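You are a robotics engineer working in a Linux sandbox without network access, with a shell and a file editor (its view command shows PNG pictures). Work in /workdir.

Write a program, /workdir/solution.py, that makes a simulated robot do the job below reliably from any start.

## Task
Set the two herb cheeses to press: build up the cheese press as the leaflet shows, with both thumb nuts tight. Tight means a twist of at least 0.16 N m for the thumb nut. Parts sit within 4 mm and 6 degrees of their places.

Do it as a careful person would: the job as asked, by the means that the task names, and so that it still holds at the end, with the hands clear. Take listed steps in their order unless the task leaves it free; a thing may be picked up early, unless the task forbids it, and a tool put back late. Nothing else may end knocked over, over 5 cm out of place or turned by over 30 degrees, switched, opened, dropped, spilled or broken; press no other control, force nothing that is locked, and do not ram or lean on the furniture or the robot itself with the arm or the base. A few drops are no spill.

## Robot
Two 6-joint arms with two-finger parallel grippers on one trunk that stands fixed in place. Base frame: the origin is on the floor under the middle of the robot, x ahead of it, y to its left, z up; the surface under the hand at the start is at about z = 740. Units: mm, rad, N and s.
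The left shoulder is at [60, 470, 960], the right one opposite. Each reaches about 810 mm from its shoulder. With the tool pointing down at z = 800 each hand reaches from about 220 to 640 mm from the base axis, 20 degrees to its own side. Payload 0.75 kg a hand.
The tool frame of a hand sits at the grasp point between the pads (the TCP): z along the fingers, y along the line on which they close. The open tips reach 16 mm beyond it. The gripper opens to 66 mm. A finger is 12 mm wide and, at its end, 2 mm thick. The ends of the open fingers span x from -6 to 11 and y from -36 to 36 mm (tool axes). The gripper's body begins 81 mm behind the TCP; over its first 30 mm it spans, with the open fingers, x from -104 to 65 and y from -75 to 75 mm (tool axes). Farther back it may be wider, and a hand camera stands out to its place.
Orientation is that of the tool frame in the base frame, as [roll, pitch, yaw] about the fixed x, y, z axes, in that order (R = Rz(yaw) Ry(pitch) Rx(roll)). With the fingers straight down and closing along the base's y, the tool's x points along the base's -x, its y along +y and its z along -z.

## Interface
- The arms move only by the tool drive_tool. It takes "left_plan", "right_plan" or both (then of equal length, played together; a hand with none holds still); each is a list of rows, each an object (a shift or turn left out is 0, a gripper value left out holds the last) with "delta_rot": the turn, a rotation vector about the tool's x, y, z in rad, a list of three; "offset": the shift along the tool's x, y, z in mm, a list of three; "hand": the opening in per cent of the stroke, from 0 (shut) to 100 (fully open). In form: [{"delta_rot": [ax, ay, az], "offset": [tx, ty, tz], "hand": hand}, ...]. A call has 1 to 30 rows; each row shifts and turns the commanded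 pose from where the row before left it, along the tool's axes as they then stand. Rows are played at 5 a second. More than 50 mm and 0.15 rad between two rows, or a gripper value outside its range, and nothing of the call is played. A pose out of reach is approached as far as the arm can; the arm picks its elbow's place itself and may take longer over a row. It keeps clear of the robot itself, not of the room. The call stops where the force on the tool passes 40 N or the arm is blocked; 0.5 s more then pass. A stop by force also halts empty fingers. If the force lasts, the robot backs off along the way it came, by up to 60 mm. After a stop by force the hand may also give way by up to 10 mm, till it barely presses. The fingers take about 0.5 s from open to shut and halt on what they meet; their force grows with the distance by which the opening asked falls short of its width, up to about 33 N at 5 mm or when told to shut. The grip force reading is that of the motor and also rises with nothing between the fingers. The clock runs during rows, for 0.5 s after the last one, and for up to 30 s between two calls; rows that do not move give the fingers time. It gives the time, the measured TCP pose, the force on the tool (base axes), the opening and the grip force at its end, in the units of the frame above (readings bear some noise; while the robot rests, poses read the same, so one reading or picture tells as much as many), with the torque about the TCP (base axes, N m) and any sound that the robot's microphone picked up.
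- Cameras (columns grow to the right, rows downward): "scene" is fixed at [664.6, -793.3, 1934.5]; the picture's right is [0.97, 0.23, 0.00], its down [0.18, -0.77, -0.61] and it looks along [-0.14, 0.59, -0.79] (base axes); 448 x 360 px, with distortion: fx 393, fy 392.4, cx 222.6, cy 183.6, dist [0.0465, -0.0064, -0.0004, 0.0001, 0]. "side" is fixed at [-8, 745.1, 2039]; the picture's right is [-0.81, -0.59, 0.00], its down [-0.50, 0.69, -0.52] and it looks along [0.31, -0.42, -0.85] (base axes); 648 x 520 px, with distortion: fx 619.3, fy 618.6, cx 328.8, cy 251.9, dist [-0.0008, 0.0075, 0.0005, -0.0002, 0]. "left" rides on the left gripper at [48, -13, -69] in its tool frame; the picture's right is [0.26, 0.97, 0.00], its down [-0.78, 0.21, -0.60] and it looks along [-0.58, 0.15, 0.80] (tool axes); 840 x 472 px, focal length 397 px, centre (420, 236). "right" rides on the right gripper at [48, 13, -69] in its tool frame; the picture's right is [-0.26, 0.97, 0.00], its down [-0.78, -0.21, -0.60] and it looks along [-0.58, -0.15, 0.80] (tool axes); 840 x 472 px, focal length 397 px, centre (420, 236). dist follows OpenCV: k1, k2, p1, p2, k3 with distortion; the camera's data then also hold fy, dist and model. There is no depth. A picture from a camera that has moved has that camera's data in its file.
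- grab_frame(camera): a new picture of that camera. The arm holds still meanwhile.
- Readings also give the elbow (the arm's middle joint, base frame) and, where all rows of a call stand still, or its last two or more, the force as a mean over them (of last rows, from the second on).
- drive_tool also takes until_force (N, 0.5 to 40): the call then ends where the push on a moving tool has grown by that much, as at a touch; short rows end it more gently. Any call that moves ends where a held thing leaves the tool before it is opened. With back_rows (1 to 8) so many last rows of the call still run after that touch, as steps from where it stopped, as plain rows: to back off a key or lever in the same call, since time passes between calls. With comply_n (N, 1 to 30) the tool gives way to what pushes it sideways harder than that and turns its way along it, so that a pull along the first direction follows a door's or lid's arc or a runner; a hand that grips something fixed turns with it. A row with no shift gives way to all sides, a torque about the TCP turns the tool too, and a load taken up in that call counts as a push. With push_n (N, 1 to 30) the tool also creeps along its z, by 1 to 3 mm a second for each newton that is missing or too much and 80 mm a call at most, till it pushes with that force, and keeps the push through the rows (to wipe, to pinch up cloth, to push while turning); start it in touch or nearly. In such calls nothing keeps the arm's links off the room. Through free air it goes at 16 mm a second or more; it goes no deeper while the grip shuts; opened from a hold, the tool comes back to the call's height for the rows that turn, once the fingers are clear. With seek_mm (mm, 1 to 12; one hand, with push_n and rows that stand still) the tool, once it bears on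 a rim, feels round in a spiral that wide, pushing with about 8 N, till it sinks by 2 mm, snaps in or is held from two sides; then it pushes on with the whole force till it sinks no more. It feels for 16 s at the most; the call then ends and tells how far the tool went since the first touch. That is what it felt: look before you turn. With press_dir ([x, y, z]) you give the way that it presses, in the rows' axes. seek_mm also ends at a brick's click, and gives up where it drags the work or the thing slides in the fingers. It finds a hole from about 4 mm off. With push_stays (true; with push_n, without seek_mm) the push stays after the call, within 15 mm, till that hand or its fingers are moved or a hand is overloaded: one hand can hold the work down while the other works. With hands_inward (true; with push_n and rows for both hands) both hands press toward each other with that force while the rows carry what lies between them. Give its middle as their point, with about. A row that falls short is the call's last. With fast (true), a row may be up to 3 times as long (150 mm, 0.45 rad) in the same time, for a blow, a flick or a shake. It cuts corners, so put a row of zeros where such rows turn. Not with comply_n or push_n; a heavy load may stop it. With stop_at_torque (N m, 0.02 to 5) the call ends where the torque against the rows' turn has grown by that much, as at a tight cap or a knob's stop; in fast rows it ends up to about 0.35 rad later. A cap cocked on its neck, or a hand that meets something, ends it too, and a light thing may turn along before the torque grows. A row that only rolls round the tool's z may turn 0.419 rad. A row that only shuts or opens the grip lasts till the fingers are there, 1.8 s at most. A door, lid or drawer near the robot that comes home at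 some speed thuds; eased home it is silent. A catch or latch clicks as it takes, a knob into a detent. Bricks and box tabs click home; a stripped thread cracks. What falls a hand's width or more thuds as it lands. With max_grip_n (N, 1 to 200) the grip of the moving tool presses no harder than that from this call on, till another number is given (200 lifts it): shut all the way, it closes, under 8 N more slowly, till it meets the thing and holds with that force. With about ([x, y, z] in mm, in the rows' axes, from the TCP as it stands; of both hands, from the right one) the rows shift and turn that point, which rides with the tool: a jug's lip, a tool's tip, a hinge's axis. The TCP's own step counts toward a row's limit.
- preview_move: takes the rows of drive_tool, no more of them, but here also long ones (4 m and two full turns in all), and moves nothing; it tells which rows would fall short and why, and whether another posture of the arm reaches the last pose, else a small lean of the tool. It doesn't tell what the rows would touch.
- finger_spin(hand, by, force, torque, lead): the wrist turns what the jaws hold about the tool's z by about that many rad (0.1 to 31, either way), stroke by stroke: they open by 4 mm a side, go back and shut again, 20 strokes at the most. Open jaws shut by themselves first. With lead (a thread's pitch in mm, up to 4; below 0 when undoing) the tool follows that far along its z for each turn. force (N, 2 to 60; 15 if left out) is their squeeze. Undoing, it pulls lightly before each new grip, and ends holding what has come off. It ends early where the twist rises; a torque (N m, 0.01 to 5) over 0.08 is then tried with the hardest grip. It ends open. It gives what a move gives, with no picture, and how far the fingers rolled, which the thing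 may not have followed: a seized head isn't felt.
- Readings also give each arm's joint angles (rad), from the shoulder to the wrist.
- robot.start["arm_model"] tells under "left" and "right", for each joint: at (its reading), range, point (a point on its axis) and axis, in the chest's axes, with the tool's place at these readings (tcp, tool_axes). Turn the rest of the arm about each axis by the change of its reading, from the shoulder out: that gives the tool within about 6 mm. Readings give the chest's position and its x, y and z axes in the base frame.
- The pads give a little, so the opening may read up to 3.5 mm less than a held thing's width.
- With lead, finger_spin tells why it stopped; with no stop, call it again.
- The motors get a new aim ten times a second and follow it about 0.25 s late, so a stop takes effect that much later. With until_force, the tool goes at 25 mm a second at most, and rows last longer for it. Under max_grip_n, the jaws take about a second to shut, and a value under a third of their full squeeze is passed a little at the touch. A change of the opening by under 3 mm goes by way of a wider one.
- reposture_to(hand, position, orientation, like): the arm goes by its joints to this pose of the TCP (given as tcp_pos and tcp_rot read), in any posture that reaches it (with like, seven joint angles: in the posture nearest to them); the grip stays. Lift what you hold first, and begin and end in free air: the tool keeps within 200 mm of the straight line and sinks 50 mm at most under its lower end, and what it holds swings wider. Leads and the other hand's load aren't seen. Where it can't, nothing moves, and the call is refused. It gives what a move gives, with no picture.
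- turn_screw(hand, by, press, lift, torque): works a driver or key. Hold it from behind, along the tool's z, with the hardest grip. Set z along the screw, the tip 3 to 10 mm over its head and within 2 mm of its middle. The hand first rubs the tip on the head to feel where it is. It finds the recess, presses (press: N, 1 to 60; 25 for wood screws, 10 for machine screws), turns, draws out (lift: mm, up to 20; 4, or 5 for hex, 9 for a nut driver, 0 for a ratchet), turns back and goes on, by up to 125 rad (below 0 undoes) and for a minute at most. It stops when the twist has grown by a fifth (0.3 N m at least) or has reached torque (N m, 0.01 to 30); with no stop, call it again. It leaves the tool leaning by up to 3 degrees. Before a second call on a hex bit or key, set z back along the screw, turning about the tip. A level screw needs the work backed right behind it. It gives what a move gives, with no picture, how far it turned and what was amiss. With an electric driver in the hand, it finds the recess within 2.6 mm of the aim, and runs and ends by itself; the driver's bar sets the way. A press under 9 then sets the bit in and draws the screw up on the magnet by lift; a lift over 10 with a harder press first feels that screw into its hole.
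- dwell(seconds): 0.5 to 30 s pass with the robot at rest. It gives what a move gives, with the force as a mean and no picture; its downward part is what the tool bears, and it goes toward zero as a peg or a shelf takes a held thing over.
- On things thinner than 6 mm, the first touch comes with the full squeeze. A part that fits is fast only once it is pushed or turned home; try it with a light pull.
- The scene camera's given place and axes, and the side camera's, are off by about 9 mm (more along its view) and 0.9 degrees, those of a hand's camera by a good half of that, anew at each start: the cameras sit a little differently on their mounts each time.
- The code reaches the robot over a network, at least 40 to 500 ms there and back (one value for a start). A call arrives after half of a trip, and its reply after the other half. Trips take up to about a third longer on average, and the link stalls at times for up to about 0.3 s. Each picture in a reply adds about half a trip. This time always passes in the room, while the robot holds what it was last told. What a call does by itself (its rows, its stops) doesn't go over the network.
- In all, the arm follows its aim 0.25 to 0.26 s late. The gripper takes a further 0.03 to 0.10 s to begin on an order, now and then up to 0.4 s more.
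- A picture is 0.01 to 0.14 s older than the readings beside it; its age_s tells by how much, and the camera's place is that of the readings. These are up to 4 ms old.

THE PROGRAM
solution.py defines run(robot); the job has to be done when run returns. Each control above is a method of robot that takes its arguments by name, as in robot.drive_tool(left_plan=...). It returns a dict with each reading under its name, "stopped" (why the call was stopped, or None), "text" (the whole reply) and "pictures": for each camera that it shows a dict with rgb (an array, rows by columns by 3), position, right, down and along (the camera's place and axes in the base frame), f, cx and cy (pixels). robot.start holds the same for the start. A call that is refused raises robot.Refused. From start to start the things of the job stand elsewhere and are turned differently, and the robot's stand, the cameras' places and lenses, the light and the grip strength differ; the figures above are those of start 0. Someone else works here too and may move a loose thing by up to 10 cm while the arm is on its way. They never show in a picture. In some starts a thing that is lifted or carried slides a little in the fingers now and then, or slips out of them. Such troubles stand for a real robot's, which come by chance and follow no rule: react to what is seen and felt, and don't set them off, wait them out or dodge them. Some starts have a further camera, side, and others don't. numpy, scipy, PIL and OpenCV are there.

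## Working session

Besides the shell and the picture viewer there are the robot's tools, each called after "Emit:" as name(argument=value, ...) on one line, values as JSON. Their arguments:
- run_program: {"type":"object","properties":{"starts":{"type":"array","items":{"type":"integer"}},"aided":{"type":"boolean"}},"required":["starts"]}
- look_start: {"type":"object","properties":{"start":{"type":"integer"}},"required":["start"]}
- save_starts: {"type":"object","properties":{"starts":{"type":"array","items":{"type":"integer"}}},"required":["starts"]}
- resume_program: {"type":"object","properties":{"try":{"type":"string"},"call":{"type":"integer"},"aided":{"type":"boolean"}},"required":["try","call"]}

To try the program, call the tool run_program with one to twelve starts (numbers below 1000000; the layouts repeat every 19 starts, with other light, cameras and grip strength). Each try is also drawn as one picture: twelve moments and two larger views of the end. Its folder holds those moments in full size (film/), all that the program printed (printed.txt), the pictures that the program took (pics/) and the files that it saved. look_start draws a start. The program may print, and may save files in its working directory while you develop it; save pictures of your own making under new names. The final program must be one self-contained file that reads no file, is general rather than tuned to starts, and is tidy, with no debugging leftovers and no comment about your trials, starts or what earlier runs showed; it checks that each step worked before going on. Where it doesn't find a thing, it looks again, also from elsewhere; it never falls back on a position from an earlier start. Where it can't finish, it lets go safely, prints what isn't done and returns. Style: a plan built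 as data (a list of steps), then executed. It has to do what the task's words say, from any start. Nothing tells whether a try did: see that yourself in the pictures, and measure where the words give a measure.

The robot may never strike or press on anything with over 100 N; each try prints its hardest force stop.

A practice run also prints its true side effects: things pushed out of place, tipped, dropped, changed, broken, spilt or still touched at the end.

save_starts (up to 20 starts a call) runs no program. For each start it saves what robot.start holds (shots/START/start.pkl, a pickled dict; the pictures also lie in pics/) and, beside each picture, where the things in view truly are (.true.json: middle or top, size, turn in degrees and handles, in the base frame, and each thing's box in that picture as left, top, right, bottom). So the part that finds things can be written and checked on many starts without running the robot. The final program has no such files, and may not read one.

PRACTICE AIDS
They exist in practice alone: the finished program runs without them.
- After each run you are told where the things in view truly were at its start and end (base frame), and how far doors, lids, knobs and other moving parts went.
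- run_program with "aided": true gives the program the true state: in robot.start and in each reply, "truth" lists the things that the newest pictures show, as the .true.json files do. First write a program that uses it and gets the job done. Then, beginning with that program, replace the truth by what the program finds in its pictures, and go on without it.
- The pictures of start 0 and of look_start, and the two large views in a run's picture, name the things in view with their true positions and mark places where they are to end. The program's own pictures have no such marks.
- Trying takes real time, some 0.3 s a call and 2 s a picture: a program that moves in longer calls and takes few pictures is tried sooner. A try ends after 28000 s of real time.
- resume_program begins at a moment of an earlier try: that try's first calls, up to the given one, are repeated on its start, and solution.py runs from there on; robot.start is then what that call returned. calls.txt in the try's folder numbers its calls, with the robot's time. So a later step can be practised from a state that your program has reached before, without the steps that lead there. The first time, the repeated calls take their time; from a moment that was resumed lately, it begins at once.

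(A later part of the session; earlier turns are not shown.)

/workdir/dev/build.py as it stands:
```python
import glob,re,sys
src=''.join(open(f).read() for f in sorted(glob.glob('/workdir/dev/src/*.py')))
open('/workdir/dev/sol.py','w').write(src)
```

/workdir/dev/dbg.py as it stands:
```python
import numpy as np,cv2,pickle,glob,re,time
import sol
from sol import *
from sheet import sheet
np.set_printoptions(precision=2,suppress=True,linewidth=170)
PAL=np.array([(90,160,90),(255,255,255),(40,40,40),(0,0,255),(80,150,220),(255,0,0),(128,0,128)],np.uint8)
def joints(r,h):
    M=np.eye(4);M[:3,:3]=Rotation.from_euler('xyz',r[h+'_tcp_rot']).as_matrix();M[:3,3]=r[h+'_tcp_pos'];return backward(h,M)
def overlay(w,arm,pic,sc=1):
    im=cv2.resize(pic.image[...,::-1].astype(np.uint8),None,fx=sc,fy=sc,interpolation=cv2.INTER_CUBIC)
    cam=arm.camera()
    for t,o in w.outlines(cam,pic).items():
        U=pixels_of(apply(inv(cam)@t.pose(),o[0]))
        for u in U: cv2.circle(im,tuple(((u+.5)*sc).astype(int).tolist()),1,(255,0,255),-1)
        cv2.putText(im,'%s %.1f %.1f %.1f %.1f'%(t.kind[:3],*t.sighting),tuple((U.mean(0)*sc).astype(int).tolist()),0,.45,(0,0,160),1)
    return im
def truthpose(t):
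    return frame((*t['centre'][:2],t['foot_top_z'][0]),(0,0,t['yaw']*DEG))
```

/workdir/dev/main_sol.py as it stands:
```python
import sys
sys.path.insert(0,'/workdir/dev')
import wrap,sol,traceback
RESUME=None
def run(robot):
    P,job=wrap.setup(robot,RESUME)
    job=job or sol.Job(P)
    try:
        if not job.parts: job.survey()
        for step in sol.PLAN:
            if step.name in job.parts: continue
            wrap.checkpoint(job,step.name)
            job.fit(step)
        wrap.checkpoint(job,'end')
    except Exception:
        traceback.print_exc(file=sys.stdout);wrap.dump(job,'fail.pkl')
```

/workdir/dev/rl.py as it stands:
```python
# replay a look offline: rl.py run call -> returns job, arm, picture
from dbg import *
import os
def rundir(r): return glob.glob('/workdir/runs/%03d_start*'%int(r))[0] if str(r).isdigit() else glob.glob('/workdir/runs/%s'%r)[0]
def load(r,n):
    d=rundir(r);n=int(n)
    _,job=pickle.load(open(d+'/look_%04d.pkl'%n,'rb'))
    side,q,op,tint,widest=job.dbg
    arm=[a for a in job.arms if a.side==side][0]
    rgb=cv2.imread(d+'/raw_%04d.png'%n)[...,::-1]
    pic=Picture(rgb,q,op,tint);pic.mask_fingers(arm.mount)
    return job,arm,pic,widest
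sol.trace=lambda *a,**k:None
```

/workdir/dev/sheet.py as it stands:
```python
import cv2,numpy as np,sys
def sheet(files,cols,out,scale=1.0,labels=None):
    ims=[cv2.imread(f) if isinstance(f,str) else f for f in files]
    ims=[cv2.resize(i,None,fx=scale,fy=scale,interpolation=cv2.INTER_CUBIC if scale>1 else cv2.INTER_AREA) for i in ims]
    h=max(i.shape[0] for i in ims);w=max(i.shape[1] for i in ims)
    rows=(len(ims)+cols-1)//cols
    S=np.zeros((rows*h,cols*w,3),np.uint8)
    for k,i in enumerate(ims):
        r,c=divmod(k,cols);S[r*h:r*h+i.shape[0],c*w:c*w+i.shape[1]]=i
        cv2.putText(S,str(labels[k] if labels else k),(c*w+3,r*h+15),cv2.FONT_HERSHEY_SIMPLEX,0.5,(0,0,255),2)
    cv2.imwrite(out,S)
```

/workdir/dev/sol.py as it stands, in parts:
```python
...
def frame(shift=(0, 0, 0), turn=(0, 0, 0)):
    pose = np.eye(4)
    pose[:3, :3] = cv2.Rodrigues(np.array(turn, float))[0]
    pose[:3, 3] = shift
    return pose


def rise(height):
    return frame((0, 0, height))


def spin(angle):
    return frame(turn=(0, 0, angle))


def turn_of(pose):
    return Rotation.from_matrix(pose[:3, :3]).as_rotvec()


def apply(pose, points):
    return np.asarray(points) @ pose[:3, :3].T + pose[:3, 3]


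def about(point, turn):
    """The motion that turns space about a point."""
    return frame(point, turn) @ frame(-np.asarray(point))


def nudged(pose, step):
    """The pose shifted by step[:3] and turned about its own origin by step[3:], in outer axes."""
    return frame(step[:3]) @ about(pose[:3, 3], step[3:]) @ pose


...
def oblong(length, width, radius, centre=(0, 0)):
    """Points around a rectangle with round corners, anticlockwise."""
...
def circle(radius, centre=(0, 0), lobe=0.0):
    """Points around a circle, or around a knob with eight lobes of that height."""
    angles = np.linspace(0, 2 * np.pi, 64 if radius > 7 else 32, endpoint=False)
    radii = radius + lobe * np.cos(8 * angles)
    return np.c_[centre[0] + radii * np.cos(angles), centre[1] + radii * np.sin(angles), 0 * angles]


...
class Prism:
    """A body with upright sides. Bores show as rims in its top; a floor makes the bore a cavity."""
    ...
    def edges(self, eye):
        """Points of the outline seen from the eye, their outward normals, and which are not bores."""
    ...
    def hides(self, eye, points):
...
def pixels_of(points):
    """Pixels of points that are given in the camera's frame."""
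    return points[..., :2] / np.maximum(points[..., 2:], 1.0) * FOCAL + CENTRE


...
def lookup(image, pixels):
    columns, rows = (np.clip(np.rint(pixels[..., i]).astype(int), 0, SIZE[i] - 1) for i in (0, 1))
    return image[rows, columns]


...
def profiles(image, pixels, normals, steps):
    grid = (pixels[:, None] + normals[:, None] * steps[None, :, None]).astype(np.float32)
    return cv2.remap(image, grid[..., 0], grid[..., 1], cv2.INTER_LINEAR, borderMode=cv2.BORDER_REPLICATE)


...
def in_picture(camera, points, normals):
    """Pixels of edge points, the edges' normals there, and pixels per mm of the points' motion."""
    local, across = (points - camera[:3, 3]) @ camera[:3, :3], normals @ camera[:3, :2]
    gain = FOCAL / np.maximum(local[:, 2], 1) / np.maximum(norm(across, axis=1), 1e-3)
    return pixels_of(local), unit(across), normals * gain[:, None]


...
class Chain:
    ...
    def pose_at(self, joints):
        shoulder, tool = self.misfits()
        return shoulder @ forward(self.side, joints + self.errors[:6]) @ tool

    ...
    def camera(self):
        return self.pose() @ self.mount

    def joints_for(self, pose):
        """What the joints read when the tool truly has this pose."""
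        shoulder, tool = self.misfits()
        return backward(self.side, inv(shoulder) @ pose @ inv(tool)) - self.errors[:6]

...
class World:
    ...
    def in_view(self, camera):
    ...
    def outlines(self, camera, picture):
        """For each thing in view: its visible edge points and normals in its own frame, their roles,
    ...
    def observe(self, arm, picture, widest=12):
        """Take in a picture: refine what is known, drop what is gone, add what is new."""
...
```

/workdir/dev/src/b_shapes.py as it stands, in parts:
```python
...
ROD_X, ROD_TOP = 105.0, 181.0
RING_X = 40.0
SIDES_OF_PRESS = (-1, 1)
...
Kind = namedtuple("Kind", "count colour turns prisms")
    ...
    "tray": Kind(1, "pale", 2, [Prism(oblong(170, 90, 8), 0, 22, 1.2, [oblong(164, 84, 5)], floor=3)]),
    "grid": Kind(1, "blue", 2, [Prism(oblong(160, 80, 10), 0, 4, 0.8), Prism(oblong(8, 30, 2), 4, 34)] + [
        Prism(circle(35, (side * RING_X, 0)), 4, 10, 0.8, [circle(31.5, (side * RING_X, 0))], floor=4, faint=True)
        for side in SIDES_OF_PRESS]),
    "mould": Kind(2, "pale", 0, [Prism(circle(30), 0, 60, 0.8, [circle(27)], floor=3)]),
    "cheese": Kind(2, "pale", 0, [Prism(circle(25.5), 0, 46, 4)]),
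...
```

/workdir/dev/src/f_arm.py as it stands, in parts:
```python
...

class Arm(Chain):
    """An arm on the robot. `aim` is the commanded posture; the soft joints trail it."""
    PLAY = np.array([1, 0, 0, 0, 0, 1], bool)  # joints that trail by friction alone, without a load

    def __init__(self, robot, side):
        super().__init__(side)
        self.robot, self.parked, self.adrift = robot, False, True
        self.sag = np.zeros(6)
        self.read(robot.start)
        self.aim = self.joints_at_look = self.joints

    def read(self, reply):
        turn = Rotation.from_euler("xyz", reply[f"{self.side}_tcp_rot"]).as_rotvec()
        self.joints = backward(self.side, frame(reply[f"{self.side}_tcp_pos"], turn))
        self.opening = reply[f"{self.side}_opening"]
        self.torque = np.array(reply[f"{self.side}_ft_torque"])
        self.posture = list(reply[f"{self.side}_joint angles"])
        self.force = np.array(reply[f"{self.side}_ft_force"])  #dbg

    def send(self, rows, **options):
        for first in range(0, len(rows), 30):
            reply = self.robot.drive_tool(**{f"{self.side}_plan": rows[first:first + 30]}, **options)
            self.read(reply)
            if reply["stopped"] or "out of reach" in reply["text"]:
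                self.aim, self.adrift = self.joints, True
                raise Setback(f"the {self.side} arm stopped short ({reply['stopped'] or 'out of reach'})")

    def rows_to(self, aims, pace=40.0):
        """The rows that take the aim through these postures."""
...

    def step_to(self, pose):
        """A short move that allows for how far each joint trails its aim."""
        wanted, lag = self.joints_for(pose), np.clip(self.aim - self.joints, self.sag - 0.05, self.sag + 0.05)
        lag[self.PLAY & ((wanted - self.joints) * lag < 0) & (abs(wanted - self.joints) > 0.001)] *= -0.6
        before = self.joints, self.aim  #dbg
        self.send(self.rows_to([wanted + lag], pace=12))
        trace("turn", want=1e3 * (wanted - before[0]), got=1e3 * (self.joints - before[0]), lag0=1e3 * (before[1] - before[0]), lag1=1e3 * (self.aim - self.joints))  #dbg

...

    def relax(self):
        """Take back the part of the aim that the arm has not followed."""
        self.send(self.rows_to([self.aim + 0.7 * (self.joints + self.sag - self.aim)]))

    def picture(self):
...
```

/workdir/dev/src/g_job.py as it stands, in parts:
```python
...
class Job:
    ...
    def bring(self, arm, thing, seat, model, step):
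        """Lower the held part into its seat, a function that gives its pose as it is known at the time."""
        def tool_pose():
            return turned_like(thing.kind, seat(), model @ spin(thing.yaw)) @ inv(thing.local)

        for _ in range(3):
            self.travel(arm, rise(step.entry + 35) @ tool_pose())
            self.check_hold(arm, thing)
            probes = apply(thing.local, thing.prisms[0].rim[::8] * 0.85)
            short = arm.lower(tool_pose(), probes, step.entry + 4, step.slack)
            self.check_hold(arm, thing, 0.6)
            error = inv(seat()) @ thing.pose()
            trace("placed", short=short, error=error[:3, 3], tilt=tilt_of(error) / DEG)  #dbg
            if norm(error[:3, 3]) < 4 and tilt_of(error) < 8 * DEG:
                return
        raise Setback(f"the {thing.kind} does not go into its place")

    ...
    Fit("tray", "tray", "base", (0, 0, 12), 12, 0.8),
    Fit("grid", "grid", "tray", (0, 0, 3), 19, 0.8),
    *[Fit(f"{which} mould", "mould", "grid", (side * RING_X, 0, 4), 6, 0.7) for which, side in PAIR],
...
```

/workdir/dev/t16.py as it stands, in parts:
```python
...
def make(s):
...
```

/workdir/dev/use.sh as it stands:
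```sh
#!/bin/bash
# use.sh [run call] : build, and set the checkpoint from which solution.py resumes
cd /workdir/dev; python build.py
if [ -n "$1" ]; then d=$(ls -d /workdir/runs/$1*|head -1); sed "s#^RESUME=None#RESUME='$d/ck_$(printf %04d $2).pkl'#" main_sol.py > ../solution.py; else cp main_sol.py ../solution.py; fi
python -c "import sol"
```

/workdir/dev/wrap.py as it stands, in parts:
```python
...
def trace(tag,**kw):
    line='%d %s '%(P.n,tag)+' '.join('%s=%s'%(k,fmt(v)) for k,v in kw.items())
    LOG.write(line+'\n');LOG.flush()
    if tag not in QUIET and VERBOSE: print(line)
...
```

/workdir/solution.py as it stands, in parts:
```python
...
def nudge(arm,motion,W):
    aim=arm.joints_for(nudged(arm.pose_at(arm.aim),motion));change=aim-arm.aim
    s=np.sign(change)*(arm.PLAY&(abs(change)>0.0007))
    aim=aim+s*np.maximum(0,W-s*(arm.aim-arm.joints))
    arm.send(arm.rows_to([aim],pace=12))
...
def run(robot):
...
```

```bash
cd /workdir/dev; python - <<'EOF'
p='src/f_arm.py';s=open(p).read()
a=s.index('    def step_to(');b=s.index('    def relax(')
s=s[:a]+'''    def nudge(self, motion):
        """A short move of the aim. A joint that is stuck in its play gets the push that frees it."""
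        aim = self.joints_for(motion @ self.pose_at(self.aim))
        sense = np.sign(aim - self.aim) * (self.PLAY & (abs(aim - self.aim) > 0.0007))
        self.send(self.rows_to([aim + sense * np.maximum(0, 0.004 - sense * (self.aim - self.joints))], pace=12))

    def steer(self, goal, point, step, band):
        """Go down by a step, and correct what is more than the band off the goal's line. Smaller
        errors are left alone, since every correction sets the joints' friction off anew."""
        pose, axes = self.pose(), spin(self.joints[0])[:3, :3]
        gap, turn = (apply(goal, point) - apply(pose, point)) @ axes, turn_of(goal @ inv(pose)) @ axes
        shift = axes @ (gap * (abs(gap) > band) * (0.8, 1, 0)) - step * UP
        self.nudge(frame(shift) @ about(apply(pose, point), axes @ (0.7 * turn * (abs(turn) > 0.008))))

    def lower(self, goal, probes, gate, slack, beyond=0.0):
        """Go straight down to the goal, or beyond it, till something is met; return how far above it
        the tool ends. At the gate's height, first get the probes (points that ride with the tool)
        within slack of their line."""
        free, lined_up = [], False
        for _ in range(60):
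            gaps = apply(self.pose(), probes) - apply(goal, probes)
            height, astray = gaps[:, 2].mean(), norm(gaps[:, :2], axis=1).max()
            trace("lower", height=height, astray=astray, force=self.force)  #dbg
            if not lined_up:
                free.append(self.force[2])
                if height < gate + 1.5:
                    lined_up, slack = astray < slack or height < gate - 2.5, slack * 1.1
            self.bearing = self.force[2] - np.median(free)
            if height < 0.6 - beyond or self.bearing > TOUCH:
                break
            if lined_up:
                step = min(np.clip(0.6 * min(height, gate - 4 - height), 3.5, 12), height + beyond + 0.5)
            else:
                step = np.clip(0.6 * (height - gate), 1.5, 30)
            self.steer(goal, probes.mean(0), step, 1.0 if lined_up else 0.5)
        return height

'''+s[b:]
s=s.replace('''        self.force = np.array(reply[f"{self.side}_ft_force"])  #dbg''','''        self.force = np.array(reply[f"{self.side}_ft_force"])''')
s=s.replace('''class Arm(Chain):''','''TOUCH = 3.5  # N of upward force, beyond that in free air, that tell of a contact


class Arm(Chain):''')
s=s.replace("self.sag = np.zeros(6)","self.sag, self.bearing = np.zeros(6), 0.0")
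s=s.replace('''        """Take back the part of the aim that the arm has not followed."""
        self.send(self.rows_to([self.aim + 0.7 * (self.joints + self.sag - self.aim)]))
''','''        """Ease off the push with which the tool bears on something."""
        if self.bearing > TOUCH:
            self.nudge(rise(min(self.bearing, 8)))
''')
open(p,'w').write(s)
p='src/g_job.py';s=open(p).read()
s=s.replace("step.entry + 4, step.slack)","step.entry + 4, step.slack, 0 if step.drop else 3)")
s=s.replace('''norm(error[:3, 3]) < 4 and''','''norm(error[:2, 3]) < 3.5 and error[2, 3] < 3.5 and''')
s=s.replace('"tray", (0, 0, 3), 19','"tray", (0, 0, 4), 18')
open(p,'w').write(s)
EOF
./use.sh 019 149
```

```text
(no output)
```

```bash
cd /workdir/runs/019_start8; wc -l calls.txt; head -2 calls.txt; tail -2 calls.txt; ls ck*
```

```text
160 calls.txt
1 1.2 s drive_tool
2 2.3 s reposture_to
159 324.3 s drive_tool
160 325.4 s drive_tool
ck_0049.pkl
ck_0083.pkl
ck_0149.pkl
```

Emit:
resume_program(try="019_start8", call=149)

```text
start 8: the program ran to its end; ended at 424 s after 77 calls; force stops 0; side effects: cp mould0 is still touched; picture: runs/022_start8/film.png
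truly, at the start (base frame, mm): cheese press base middle [373.0, -13.0, 830.0], turned 47.0 degrees; whey tray middle [359.0, 313.0, 751.0], turned 4.0 degrees; draining grid middle [600.0, 244.0, 757.0], turned 16.0 degrees; pressing bar middle [671.0, -429.0, 748.0], turned -173.0 degrees; cheese mould middle [373.0, 441.0, 770.0], turned -70.0 degrees; herb cheese middle [492.0, -454.0, 763.0], turned -14.0 degrees; wooden follower middle [557.0, -176.0, 760.0], turned -84.0 degrees; press spring middle [534.0, -237.0, 758.0], turned 129.0 degrees; brass washer middle [535.0, -561.0, 743.0], turned 26.0 degrees; cheese mould middle [607.0, 397.0, 770.0], turned -58.0 degrees; herb cheese middle [605.0, -537.0, 763.0], turned 178.0 degrees; wooden follower middle [613.0, -76.0, 760.0], turned -156.0 degrees; press spring middle [574.0, -343.0, 758.0], turned 113.0 degrees; brass washer middle [348.0, -349.0, 743.0], turned -177.0 degrees; thumb nut middle [297.0, -468.0, 749.0], turned 162.0 degrees; thumb nut middle [608.0, -255.0, 749.0], turned 62.0 degrees
truly, at the end (base frame, mm): cheese press base middle [373.0, -13.0, 830.0], turned 47.0 degrees; whey tray middle [373.0, -12.0, 764.0], turned -132.0 degrees; draining grid middle [373.0, -12.0, 774.0], turned 48.0 degrees; pressing bar middle [671.0, -429.0, 748.0], turned -173.0 degrees; cheese mould middle [403.0, 16.0, 798.0], turned -59.0 degrees; herb cheese middle [492.0, -454.0, 763.0], turned -14.0 degrees; wooden follower middle [557.0, -176.0, 760.0], turned -84.0 degrees; press spring middle [534.0, -237.0, 758.0], turned 129.0 degrees; brass washer middle [535.0, -561.0, 743.0], turned 26.0 degrees; cheese mould middle [345.0, -43.0, 792.0], turned -127.0 degrees; herb cheese middle [605.0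, -537.0, 763.0], turned 178.0 degrees; wooden follower middle [613.0, -76.0, 760.0], turned -156.0 degrees; press spring middle [574.0, -343.0, 758.0], turned 113.0 degrees; brass washer middle [348.0, -349.0, 743.0], turned -177.0 degrees; thumb nut middle [297.0, -468.0, 749.0], turned 162.0 degrees; thumb nut middle [608.0, -255.0, 749.0], turned 62.0 degrees
149 step name=first mould t=301.90 cpu=1.33
149 plan arm=left cost=3.09 direct=True grip=((0 0 48) 0 60 0 0) tilt=12.00 at=[613.35 397.84 740.16]
152 hover sighting=(0.88 0.60 1.00 1.00) moved=[0.05 -0.04 0.01]
165 shut opening=58.20
168 held sighting=(0.79 0.61 1.00 0.77) at=[13.46 -0.31 58.83] axis=[-0.21 0.00 -0.98]
179 held sighting=(0.79 0.70 1.00 0.88) at=[13.70 -0.25 58.92] axis=[-0.22 0.00 -0.98]
179 placed short=1.87 error=[-0.75 -1.80 2.15] tilt=0.51
183 left sighting=(0.90 0.42 1.00 0.73) error=[-0.36 0.47 1.34]
183 step name=second mould t=356.40 cpu=6.76
183 plan arm=left cost=3.19 direct=True grip=((0 0 48) 0 60 0 0) tilt=12.00 at=[379.68 442.63 739.94]
185 hover sighting=(0.81 0.56 1.00 1.00) moved=[-0.39 -0.14 0.11]
197 shut opening=58.80
200 held sighting=(0.81 0.64 0.98 0.77) at=[13.11 -0.41 59.89] axis=[-0.20 0.01 -0.98]
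208 held sighting=(0.75 0.75 0.97 0.79) at=[17.87 -0.85 58.61] axis=[-0.30 0.01 -0.96]
208 placed short=3.72 error=[0.14 2.05 3.91] tilt=4.87
210 held sighting=(0.76 0.60 0.98 0.73) at=[17.77 -0.79 58.70] axis=[-0.29 0.01 -0.96]
217 held sighting=(0.75 0.71 0.97 0.76) at=[18.20 -0.92 58.38] axis=[-0.30 0.01 -0.95]
217 placed short=7.79 error=[-0.66 -1.84 8.27] tilt=0.66
219 held sighting=(0.76 0.63 0.93 0.69) at=[18.13 -0.85 58.42] axis=[-0.30 0.01 -0.95]
226 held sighting=(0.76 0.66 0.98 0.74) at=[18.16 -0.89 58.58] axis=[-0.30 0.01 -0.95]
226 placed short=8.05 error=[0.44 -1.71 8.20] tilt=0.72
Traceback (most recent call last):
  File "solution.py", line 13, in run
    job.fit(step)
    ~~~~~~~^^^^^^
  File "/workdir/dev/sol.py", line 1451, in fit
    self.bring(arm, thing, seat, transfer.goal, step)
    ~~~~~~~~~~^^^^^^^^^^^^^^^^^^^^^^^^^^^^^^^^^^^^^^^
  File "/workdir/dev/sol.py", line 1428, in bring
    raise Setback(f"the {thing.kind} does not go into its place")
sol.Setback: the mould does not go into its place
```

```bash
cd /workdir/runs/022_start8; awk '$1>=152' trace.txt | grep lower | awk '{print $1,$3,$4,$5,$6,$7}' | sed 's/height=//;s/astray=//;s/force=//' | paste - - - | column -t; python - <<'EOF'
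import sys,glob;sys.path.insert(0,'/workdir/dev')
from sheet import sheet
f=sorted(glob.glob('ov*'));f=[x for x in f if x[3:7] in ('0183','0200','0208','0226')]
sheet(f,2,'/workdir/view/a.png',0.9,f)
EOF
```

```text
bash: column: command not found
```

View /workdir/view/a.png

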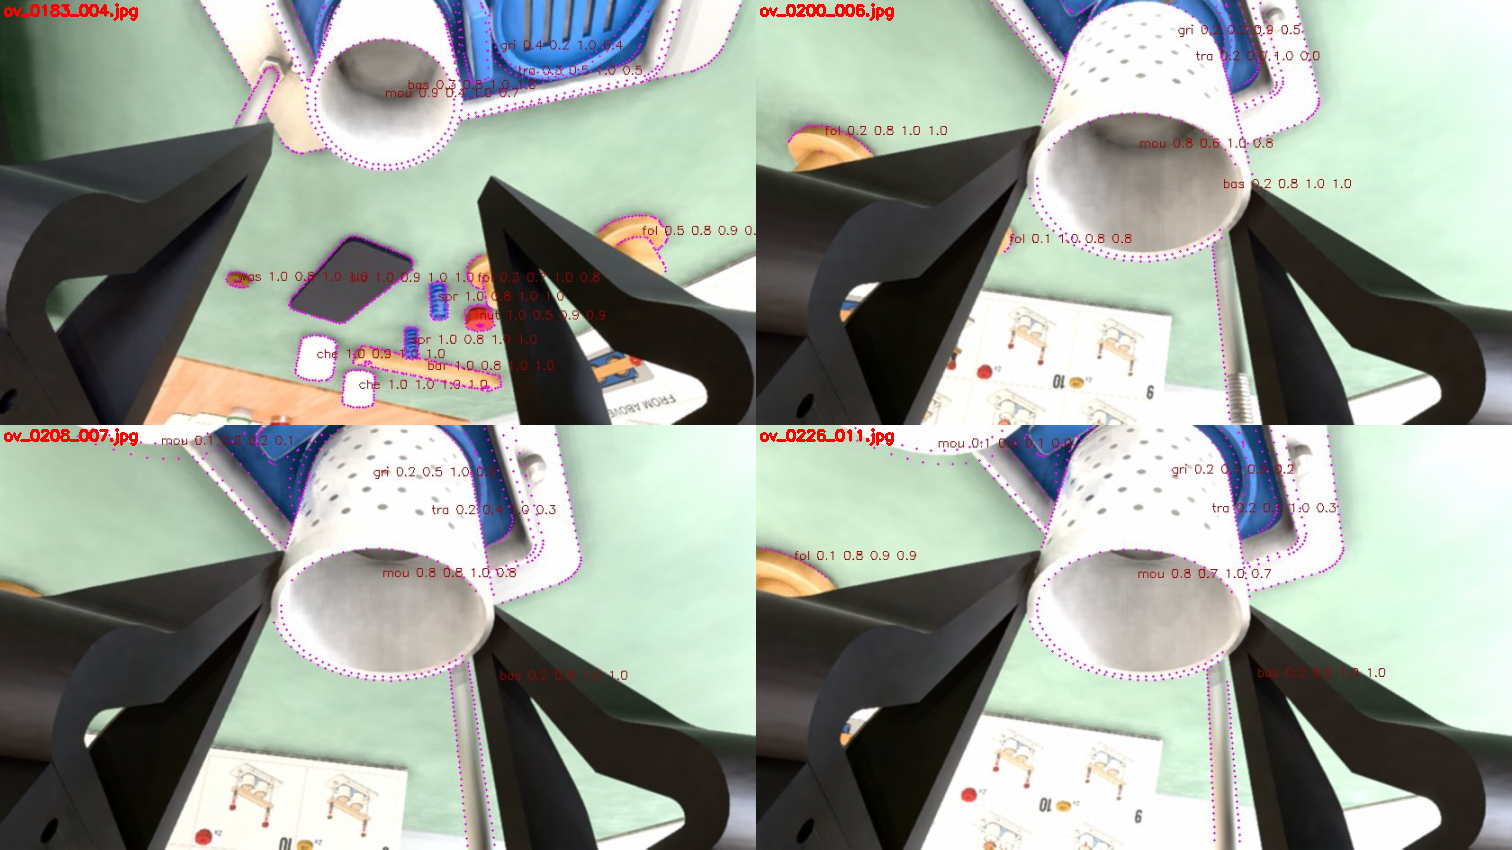

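```bash
cd /workdir/runs/022_start8; awk '$1>=168 && $1<=226' trace.txt | grep lower | awk '{print $1,$3,$4,$5,$6,$7}' | sed 's/height=//;s/astray=//;s/force=//' | paste - - - ; cd /workdir/dev; cat > zoom.py <<'EOF'
# zoom.py run call x0 y0 x1 y1 scale : overlay after the fit, enlarged
from rl import *
import sys
def zoom(r,n,box,sc,dots=True):
    job,arm,pic,w=load(r,n);job.world.observe(arm,pic,w)
    x0,y0,x1,y1=box
    im=cv2.imread(rundir(r)+'/raw_%04d.png'%int(n))[y0:y1,x0:x1];im=cv2.resize(im,None,fx=sc,fy=sc,interpolation=cv2.INTER_CUBIC)
    cam=arm.camera()
    for t,o in job.world.outlines(cam,pic).items() if dots else ():
        for u in pixels_of(apply(inv(cam)@t.pose(),o[0])): cv2.circle(im,tuple(((u+.5-(x0,y0))*sc).astype(int).tolist()),1,(255,0,255),-1)
    return im
if __name__=='__main__':
    a=sys.argv;cv2.imwrite('/workdir/view/a.png',zoom(a[1],a[2],list(map(int,a[3:7])),float(a[7])))
EOF
python zoom.py 019 149 200 0 840 260 2.3
```

```text
168 42.43 1.98 [0.40 -1.30 0.80]	169 23.37 0.51 [0.80 -0.70 0.30]	170 11.53 2.76 [-2.40 3.80 1.00]
171 8.80 2.45 [-2.60 4.30 1.30]	172 8.86 0.92 [-1.60 2.80 -0.30]	173 7.85 1.29 [-3.30 2.70 0.80]
174 7.79 2.18 [-0.80 0.30 0.10]	175 5.91 1.89 [1.10 -2.20 1.50]	176 1.80 0.50 [0.80 -2.40 4.20]
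177 1.92 0.93 [-0.40 -0.30 3.90]	178 1.87 2.49 [-0.30 -0.30 9.70]	186 54.59 2.71 [2.50 0.40 -1.00]
187 39.54 2.32 [0.20 0.30 1.00]	188 27.97 0.24 [1.20 1.00 1.70]	189 23.66 0.78 [0.90 -1.00 1.00]
190 22.26 0.44 [1.50 0.30 0.30]	191 18.84 0.35 [0.80 0.30 1.70]	192 15.55 0.60 [1.30 0.60 1.70]
193 12.75 0.61 [0.30 0.30 1.20]	194 9.05 0.41 [0.30 0.80 1.70]	195 4.24 0.65 [0.00 0.00 2.10]
196 0.43 0.71 [0.10 -0.40 0.80]	200 44.15 4.71 [0.80 -0.70 1.50]	201 23.26 1.90 [-0.90 -1.20 0.80]
202 15.56 0.67 [-0.20 -1.90 0.30]	203 11.83 1.05 [1.40 -0.40 0.90]	204 9.29 1.84 [-0.50 0.70 0.80]
205 9.08 1.78 [-3.70 5.60 4.00]	206 8.00 0.70 [-3.40 4.00 4.10]	207 3.72 3.84 [-2.30 3.80 4.50]
210 43.31 0.70 [0.30 -0.90 -0.20]	211 23.76 0.24 [0.60 -0.20 0.80]	212 15.73 0.32 [0.50 -0.20 0.60]
213 11.42 0.36 [0.60 -1.10 1.30]	214 8.82 0.28 [1.10 -0.70 1.20]	215 7.88 1.84 [0.20 0.60 4.10]
216 7.79 2.08 [-1.00 2.60 7.70]	219 42.12 1.84 [0.70 0.90 -0.30]	220 22.79 1.16 [-0.40 -1.10 1.00]
221 15.21 0.25 [0.10 -1.40 0.40]	222 11.80 0.32 [-0.20 -0.60 1.20]	223 9.80 0.33 [1.30 -0.50 1.00]
224 8.31 1.01 [0.20 -0.20 3.40]	225 8.05 1.81 [-0.80 0.90 5.50]	
```

View /workdir/view/a.png

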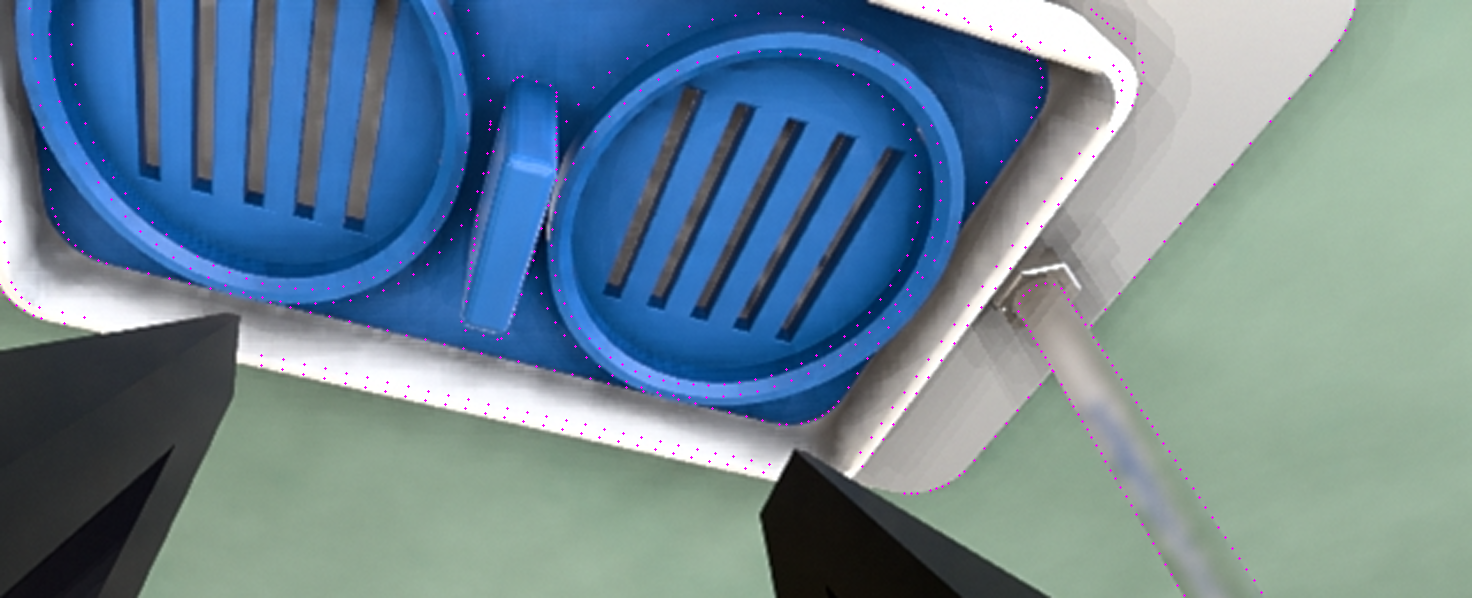

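```bash
cd /workdir/dev; cat > cal.py <<'EOF'
# calibrate shape parameters from saved looks: cal.py kind run...
from rl import *
import sys
S=SIDES_OF_PRESS
MODELS={
 'base':(dict(L=250,W=120,R=12,lo=0,hi=12,bev=2,rr=4,rx=105,top=181,rb=1.8),lambda p:[Prism(oblong(p['L'],p['W'],p['R']),p['lo'],p['hi'],p['bev'])]+[Prism(circle(p['rr'],(s*p['rx'],0)),18,p['top'],p['rb'],faint=True) for s in S]),
 'tray':(dict(L=170,W=90,R=8,hi=22,bev=1.2,l=164,w=84,r=5),lambda p:[Prism(oblong(p['L'],p['W'],p['R']),0,p['hi'],p['bev'],[oblong(p['l'],p['w'],p['r'])],floor=4)]),
 'grid':(dict(L=160,W=80,R=10,hi=4,hl=8,hw=30,ht=34,ro=35,ri=31.5,rx=40,rt=12),lambda p:[Prism(oblong(p['L'],p['W'],p['R']),0,p['hi'],.8),Prism(oblong(p['hl'],p['hw'],2),p['hi'],p['ht'],1.2)]+[Prism(circle(p['ro'],(s*p['rx'],0)),p['hi'],p['rt'],.5,[circle(p['ri'],(s*p['rx'],0))],floor=p['hi'],faint=True) for s in S]),
 'mould':(dict(ro=30,ri=27,hi=60,bev=.8),lambda p:[Prism(circle(p['ro']),0,p['hi'],p['bev'],[circle(p['ri'])],floor=3)]),
 'cheese':(dict(r=25.5,hi=46,bev=4),lambda p:[Prism(circle(p['r']),0,p['hi'],p['bev'])]),
 'follower':(dict(r=26,h=12,bev=1.5,kr=13,hi=40,kb=1.5),lambda p:[Prism(circle(p['r']),0,p['h'],p['bev']),Prism(circle(p['kr']),p['h'],p['hi'],p['kb'])]),
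 'bar':(dict(L=244,W=32,hi=16,bev=.8,r=5,x=105),lambda p:[Prism(oblong(p['L'],p['W'],1),0,p['hi'],p['bev'],[circle(p['r'],(s*p['x'],0)) for s in S])]),
 'spring':(dict(r=8.7,hi=36,bev=1.5),lambda p:[Prism(circle(p['r']),0,p['hi'],p['bev'])]),
 'washer':(dict(r=12,hi=6,bev=.5,ri=5),lambda p:[Prism(circle(p['r']),0,p['hi'],p['bev'],[circle(p['ri'])])]),
 'nut':(dict(r=15.2,lobe=.75,hi=18,bev=.5,ri=4.1),lambda p:[Prism(circle(p['r'],lobe=p['lobe']),0,p['hi'],p['bev'],[circle(p['ri'])])]),
}
def looks(kind,runs,maxd=330,most=10):
    out=[]
    for r in runs:
        for f in sorted(glob.glob(rundir(r)+'/look_*.pkl')):
            _,job=pickle.load(open(f,'rb'));side,q=job.dbg[:2];arm=[a for a in job.arms if a.side==side][0];arm.joints=q;cam=arm.camera()
            for t in job.world.in_view(cam):
                d=norm(t.pose()[:3,3]-cam[:3,3])
                if t.kind==kind and d<maxd and t.parent not in job.arms: out.append((d,r,int(f[-8:-4]),job.world.things.index(t)))
    res=[]
    for d,r,n,i in sorted(out):
        job,arm,pic,w=load(r,n);t=job.world.things[i];job.world.observe(arm,pic,w)
        if t in job.world.things and t.sighting.share>.25 and t.sighting.coloured>.8:
            pic.soft=cv2.GaussianBlur(pic.image,(0,0),.7);res.append((job,arm,pic,t,(r,n,round(d))))
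        if len(res)==most: break
    return res
def energy(job,arm,pic,t,others):
    cam=arm.camera();eye=cam[:3,3];pose=t.pose();e=apply(inv(pose),eye);tot=0
    for pr in t.prisms:
        P,N,_=pr.edges(e);keep=np.ones(len(P),bool)
        for o in t.prisms:
            if o is not pr: keep&=~o.hides(e,P)
        W=apply(pose,P)
        for op,o in others: keep&=~o.hides(apply(op,eye),apply(op,W))
        U,A,_=in_picture(cam,W,N@pose[:3,:3].T);keep&=lookup(pic.labels,U)!=LABEL['unseen']
        if keep.sum()<3: continue
        sh=profiles(pic.soft,U[keep],A[keep],np.array([-.7,.7]));c=sh[:,1]-sh[:,0]
        tot+=np.log(2+norm(c-.6*c.mean(1,keepdims=True),axis=1)).mean()*(keep.sum()//12+.5)**.0*pr.weight
    return tot
if __name__=='__main__':
  kind=sys.argv[1];p,make=MODELS[kind];p=dict(p)
  runs=[a for a in sys.argv[2:] if '=' not in a];fixed=set()
  for a in sys.argv[2:]:
      if '=' in a: k,v=a.split('=');p[k]=float(v);fixed.add(k)
  Ls=looks(kind,runs);print([l[4] for l in Ls])
  O=[[(inv(x.pose()),o) for x in j.world.in_view(a.camera()) if x is not t for o in x.prisms] for j,a,pic,t,_ in Ls]
  def setp(p):
      pr=make(p)
      for x in pr: x.weight=1
      for l in Ls: l[3].prisms=pr
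  for it in range(3):
    for k in p:
        if k in fixed: continue
        vals=p[k]+np.arange(-8,9)*(.3,.15,.1)[it];vals=vals[vals>0.05] if k!='lo' else vals;E=[]
        for v in vals:
            setp({**p,k:v});E.append(sum(energy(*l[:4],o) for l,o in zip(Ls,O)))
        p[k]=round(float(vals[np.argmax(E)]),2)
    setp(p)
    for (j,a,pic,t,_),o in zip(Ls,O):
        for ax,st in ((0,.2),(1,.2),(5,.002),(0,.1),(1,.1)):
            base=t.local;c=[nudged(base,np.eye(6)[ax]*st*i) for i in range(-5,6)];E=[]
            for t.local in c: E.append(energy(j,a,pic,t,o))
            t.local=c[int(np.argmax(E))]
    print(p,flush=True)
  print('z',[round(l[3].pose()[2,3]-TABLE,1) for l in Ls])
EOF
export OMP_NUM_THREADS=1; (timeout 500 python cal.py grid 018 019 022 > /tmp/g.txt &  timeout 500 python cal.py tray 018 019 022 > /tmp/t.txt; wait); (timeout 500 python cal.py base 018 019 022 > /tmp/b.txt & timeout 500 python cal.py mould 018 019 022 > /tmp/m.txt; wait); cat /tmp/[gtbm].txt
```

```text
[('019', 149, 189), ('019', 83, 192), ('022', 183, 217)]
{'L': 249.7, 'W': 119.1, 'R': 12.6, 'lo': -1.8, 'hi': 12.0, 'bev': 1.7, 'rr': 4.0, 'rx': 105.0, 'top': 178.6, 'rb': 0.3}
{'L': 250.15, 'W': 118.95, 'R': 12.45, 'lo': -2.7, 'hi': 12.0, 'bev': 1.7, 'rr': 4.0, 'rx': 104.85, 'top': 177.4, 'rb': 0.15}
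{'L': 250.05, 'W': 118.95, 'R': 11.95, 'lo': -2.5, 'hi': 12.0, 'bev': 1.7, 'rr': 4.0, 'rx': 104.75, 'top': 176.6, 'rb': 0.15}
z [np.float64(0.8), np.float64(0.7), np.float64(0.8)]
[('022', 179, 147), ('019', 149, 175), ('019', 85, 176), ('022', 168, 186), ('022', 183, 203), ('019', 52, 328), ('018', 52, 328)]
{'L': 160.3, 'W': 80.9, 'R': 10.0, 'hi': 4.3, 'hl': 7.4, 'hw': 30.3, 'ht': 33.7, 'ro': 32.6, 'ri': 32.7, 'rx': 41.2, 'rt': 13.5}
{'L': 161.2, 'W': 80.15, 'R': 9.4, 'hi': 4.3, 'hl': 7.7, 'hw': 30.45, 'ht': 33.7, 'ro': 32.9, 'ri': 32.85, 'rx': 41.05, 'rt': 13.2}
{'L': 161.4, 'W': 79.95, 'R': 9.9, 'hi': 4.3, 'hl': 8.0, 'hw': 30.55, 'ht': 33.6, 'ro': 32.9, 'ri': 32.85, 'rx': 40.95, 'rt': 13.3}
z [np.float64(16.1), np.float64(16.1), np.float64(-0.0), np.float64(16.2), np.float64(16.1), np.float64(-0.1), np.float64(-0.1)]
[('019', 152, 188), ('022', 152, 188), ('022', 185, 194), ('022', 183, 200), ('018', 52, 259), ('019', 52, 259)]
{'ro': 30.3, 'ri': 29.4, 'hi': 60.6, 'bev': 1.7}
{'ro': 30.3, 'ri': 29.7, 'hi': 60.6, 'bev': 1.7}
{'ro': 30.3, 'ri': 29.7, 'hi': 60.6, 'bev': 1.7}
z [np.float64(0.1), np.float64(0.2), np.float64(0.1), np.float64(21.4), np.float64(-0.0), np.float64(-0.0)]
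[('019', 113, 125), ('019', 145, 126), ('019', 149, 178), ('018', 52, 180), ('019', 52, 180), ('019', 83, 181), ('022', 168, 188), ('022', 183, 205)]
{'L': 170.0, 'W': 90.6, 'R': 8.0, 'hi': 22.0, 'bev': 1.2, 'l': 163.1, 'w': 81.6, 'r': 5.0}
{'L': 170.0, 'W': 90.45, 'R': 8.0, 'hi': 22.0, 'bev': 1.2, 'l': 162.8, 'w': 81.75, 'r': 4.55}
{'L': 170.0, 'W': 90.45, 'R': 7.8, 'hi': 22.0, 'bev': 1.3, 'l': 162.7, 'w': 82.05, 'r': 4.65}
z [np.float64(12.9), np.float64(12.9), np.float64(13.0), np.float64(-0.0), np.float64(-0.1), np.float64(13.3), np.float64(13.0), np.float64(13.0)]
```

```bash
cd /workdir/dev; cat > ortho.py <<'EOF'
from cal import *
def ortho(l,z,xs,ys,sc,circles=(),lines=()):
    job,arm,pic,t,tag=l
    X,Y=np.meshgrid(np.arange(xs[0],xs[1],1/sc),np.arange(ys[0],ys[1],1/sc))
    U=pixels_of(apply(inv(arm.camera())@t.pose(),np.c_[X.ravel(),Y.ravel(),np.full(X.size,z)])).astype(np.float32).reshape(*X.shape,2)
    im=cv2.remap(cv2.imread(rundir(tag[0])+'/raw_%04d.png'%tag[1]),U[...,0],U[...,1],cv2.INTER_CUBIC)
    for x,y,r in circles:
        for a in np.arange(0,6.28,.13): cv2.circle(im,(round((x+r*np.cos(a)-xs[0])*sc),round((y+r*np.sin(a)-ys[0])*sc)),1,(0,0,255),-1)
    for P in lines:
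        for x,y in P[:,:2]: cv2.circle(im,(round((x-xs[0])*sc),round((y-ys[0])*sc)),1,(0,0,255),-1)
    e=apply(inv(t.pose()),arm.camera()[:3,3]);cv2.putText(im,'%s eye %s z=%g'%(tag[1],e.round(),z),(5,im.shape[0]-6),0,.45,(0,160,0),1)
    return im
EOF
python - <<'EOF'
from ortho import *
L=looks('grid',['019','022']);L=[l for l in L if l[4][1] in (85,149,183)]
C=[(s*40,0,r) for s in (-1,1) for r in (31.5,35)]
sheet([ortho(l,z,(-88,88),(-48,48),4.3,C) for l in L for z in (12,13.5)],2,'/workdir/view/a.png')
EOF
```

```text
(no output)
```

View /workdir/view/a.png

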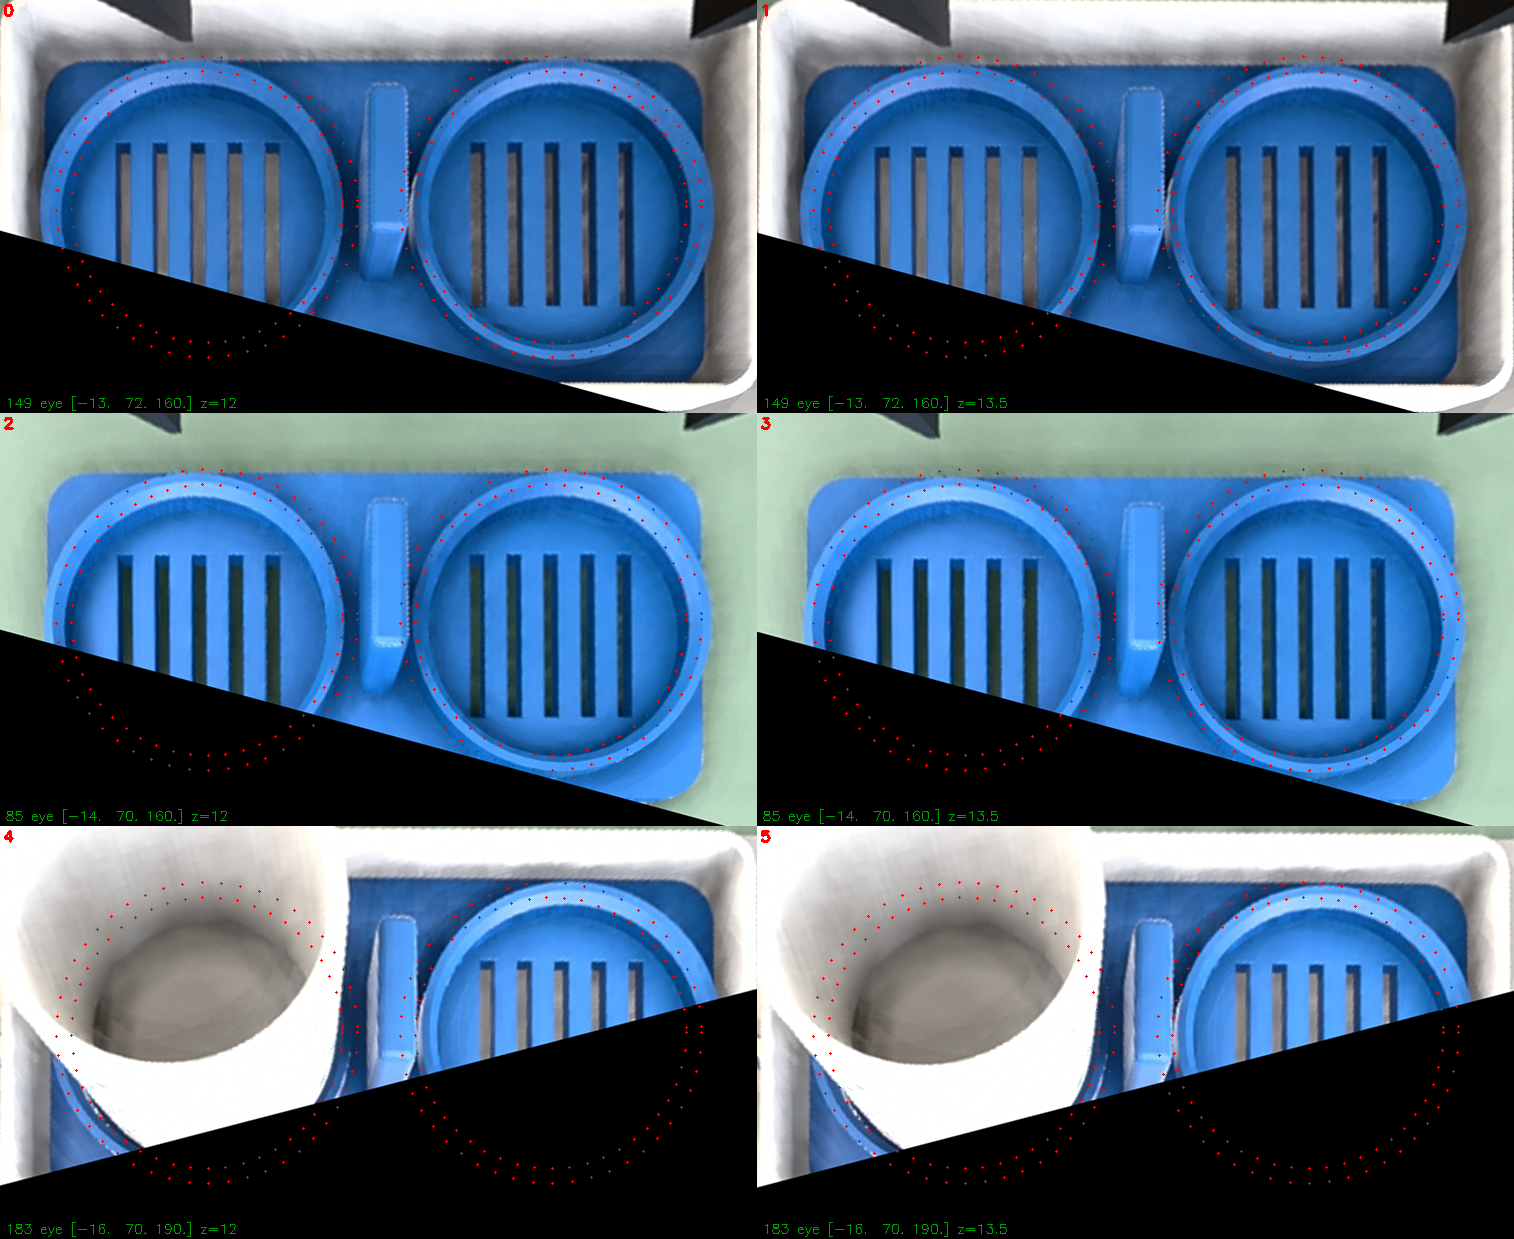

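```bash
cd /workdir/dev; sed -i 's/^RING_X = 40.0/RING_X = 43.0/' src/b_shapes.py; python - <<'EOF'
p='src/b_shapes.py';s=open(p).read()
a=s.index('    "grid": Kind');b=s.index('    "mould": Kind')
s=s[:a]+'''    "grid": Kind(1, "blue", 2, [Prism(oblong(160, 80, 10), 0, 4.5, 0.8), Prism(oblong(8, 30, 2), 4, 34, 1.2)] + [
        Prism(circle(35, (side * RING_X, 0)), 4, 11, faint=True) for side in SIDES_OF_PRESS]),
'''+s[b:]
open(p,'w').write(s)
EOF
python build.py; python - <<'EOF'
from ortho import *
L=looks('tray',['019']);A=[ortho(l,22,(-95,95),(-55,55),3.9,lines=[oblong(170,90,8),oblong(164,84,5)]) for l in L if l[4][1] in (52,83)]
L=looks('mould',['022']);B=[ortho(l,60,(-38,38),(-38,38),4.9,[(0,0,30),(0,0,27)]) for l in L if l[4][1] in (152,185,183)]
L=looks('base',['018'],420);print([l[4] for l in L]);C=[ortho(l,12,(-135,135),(-70,70),2.75,lines=[oblong(250,120,12)]) for l in L[:2]]
sheet(A+[np.hstack(B[:2]),B[2]]+C,2,'/workdir/view/a.png')
EOF
```

```text
[('018', 49, 358), ('018', 47, 358), ('018', 44, 360)]
```

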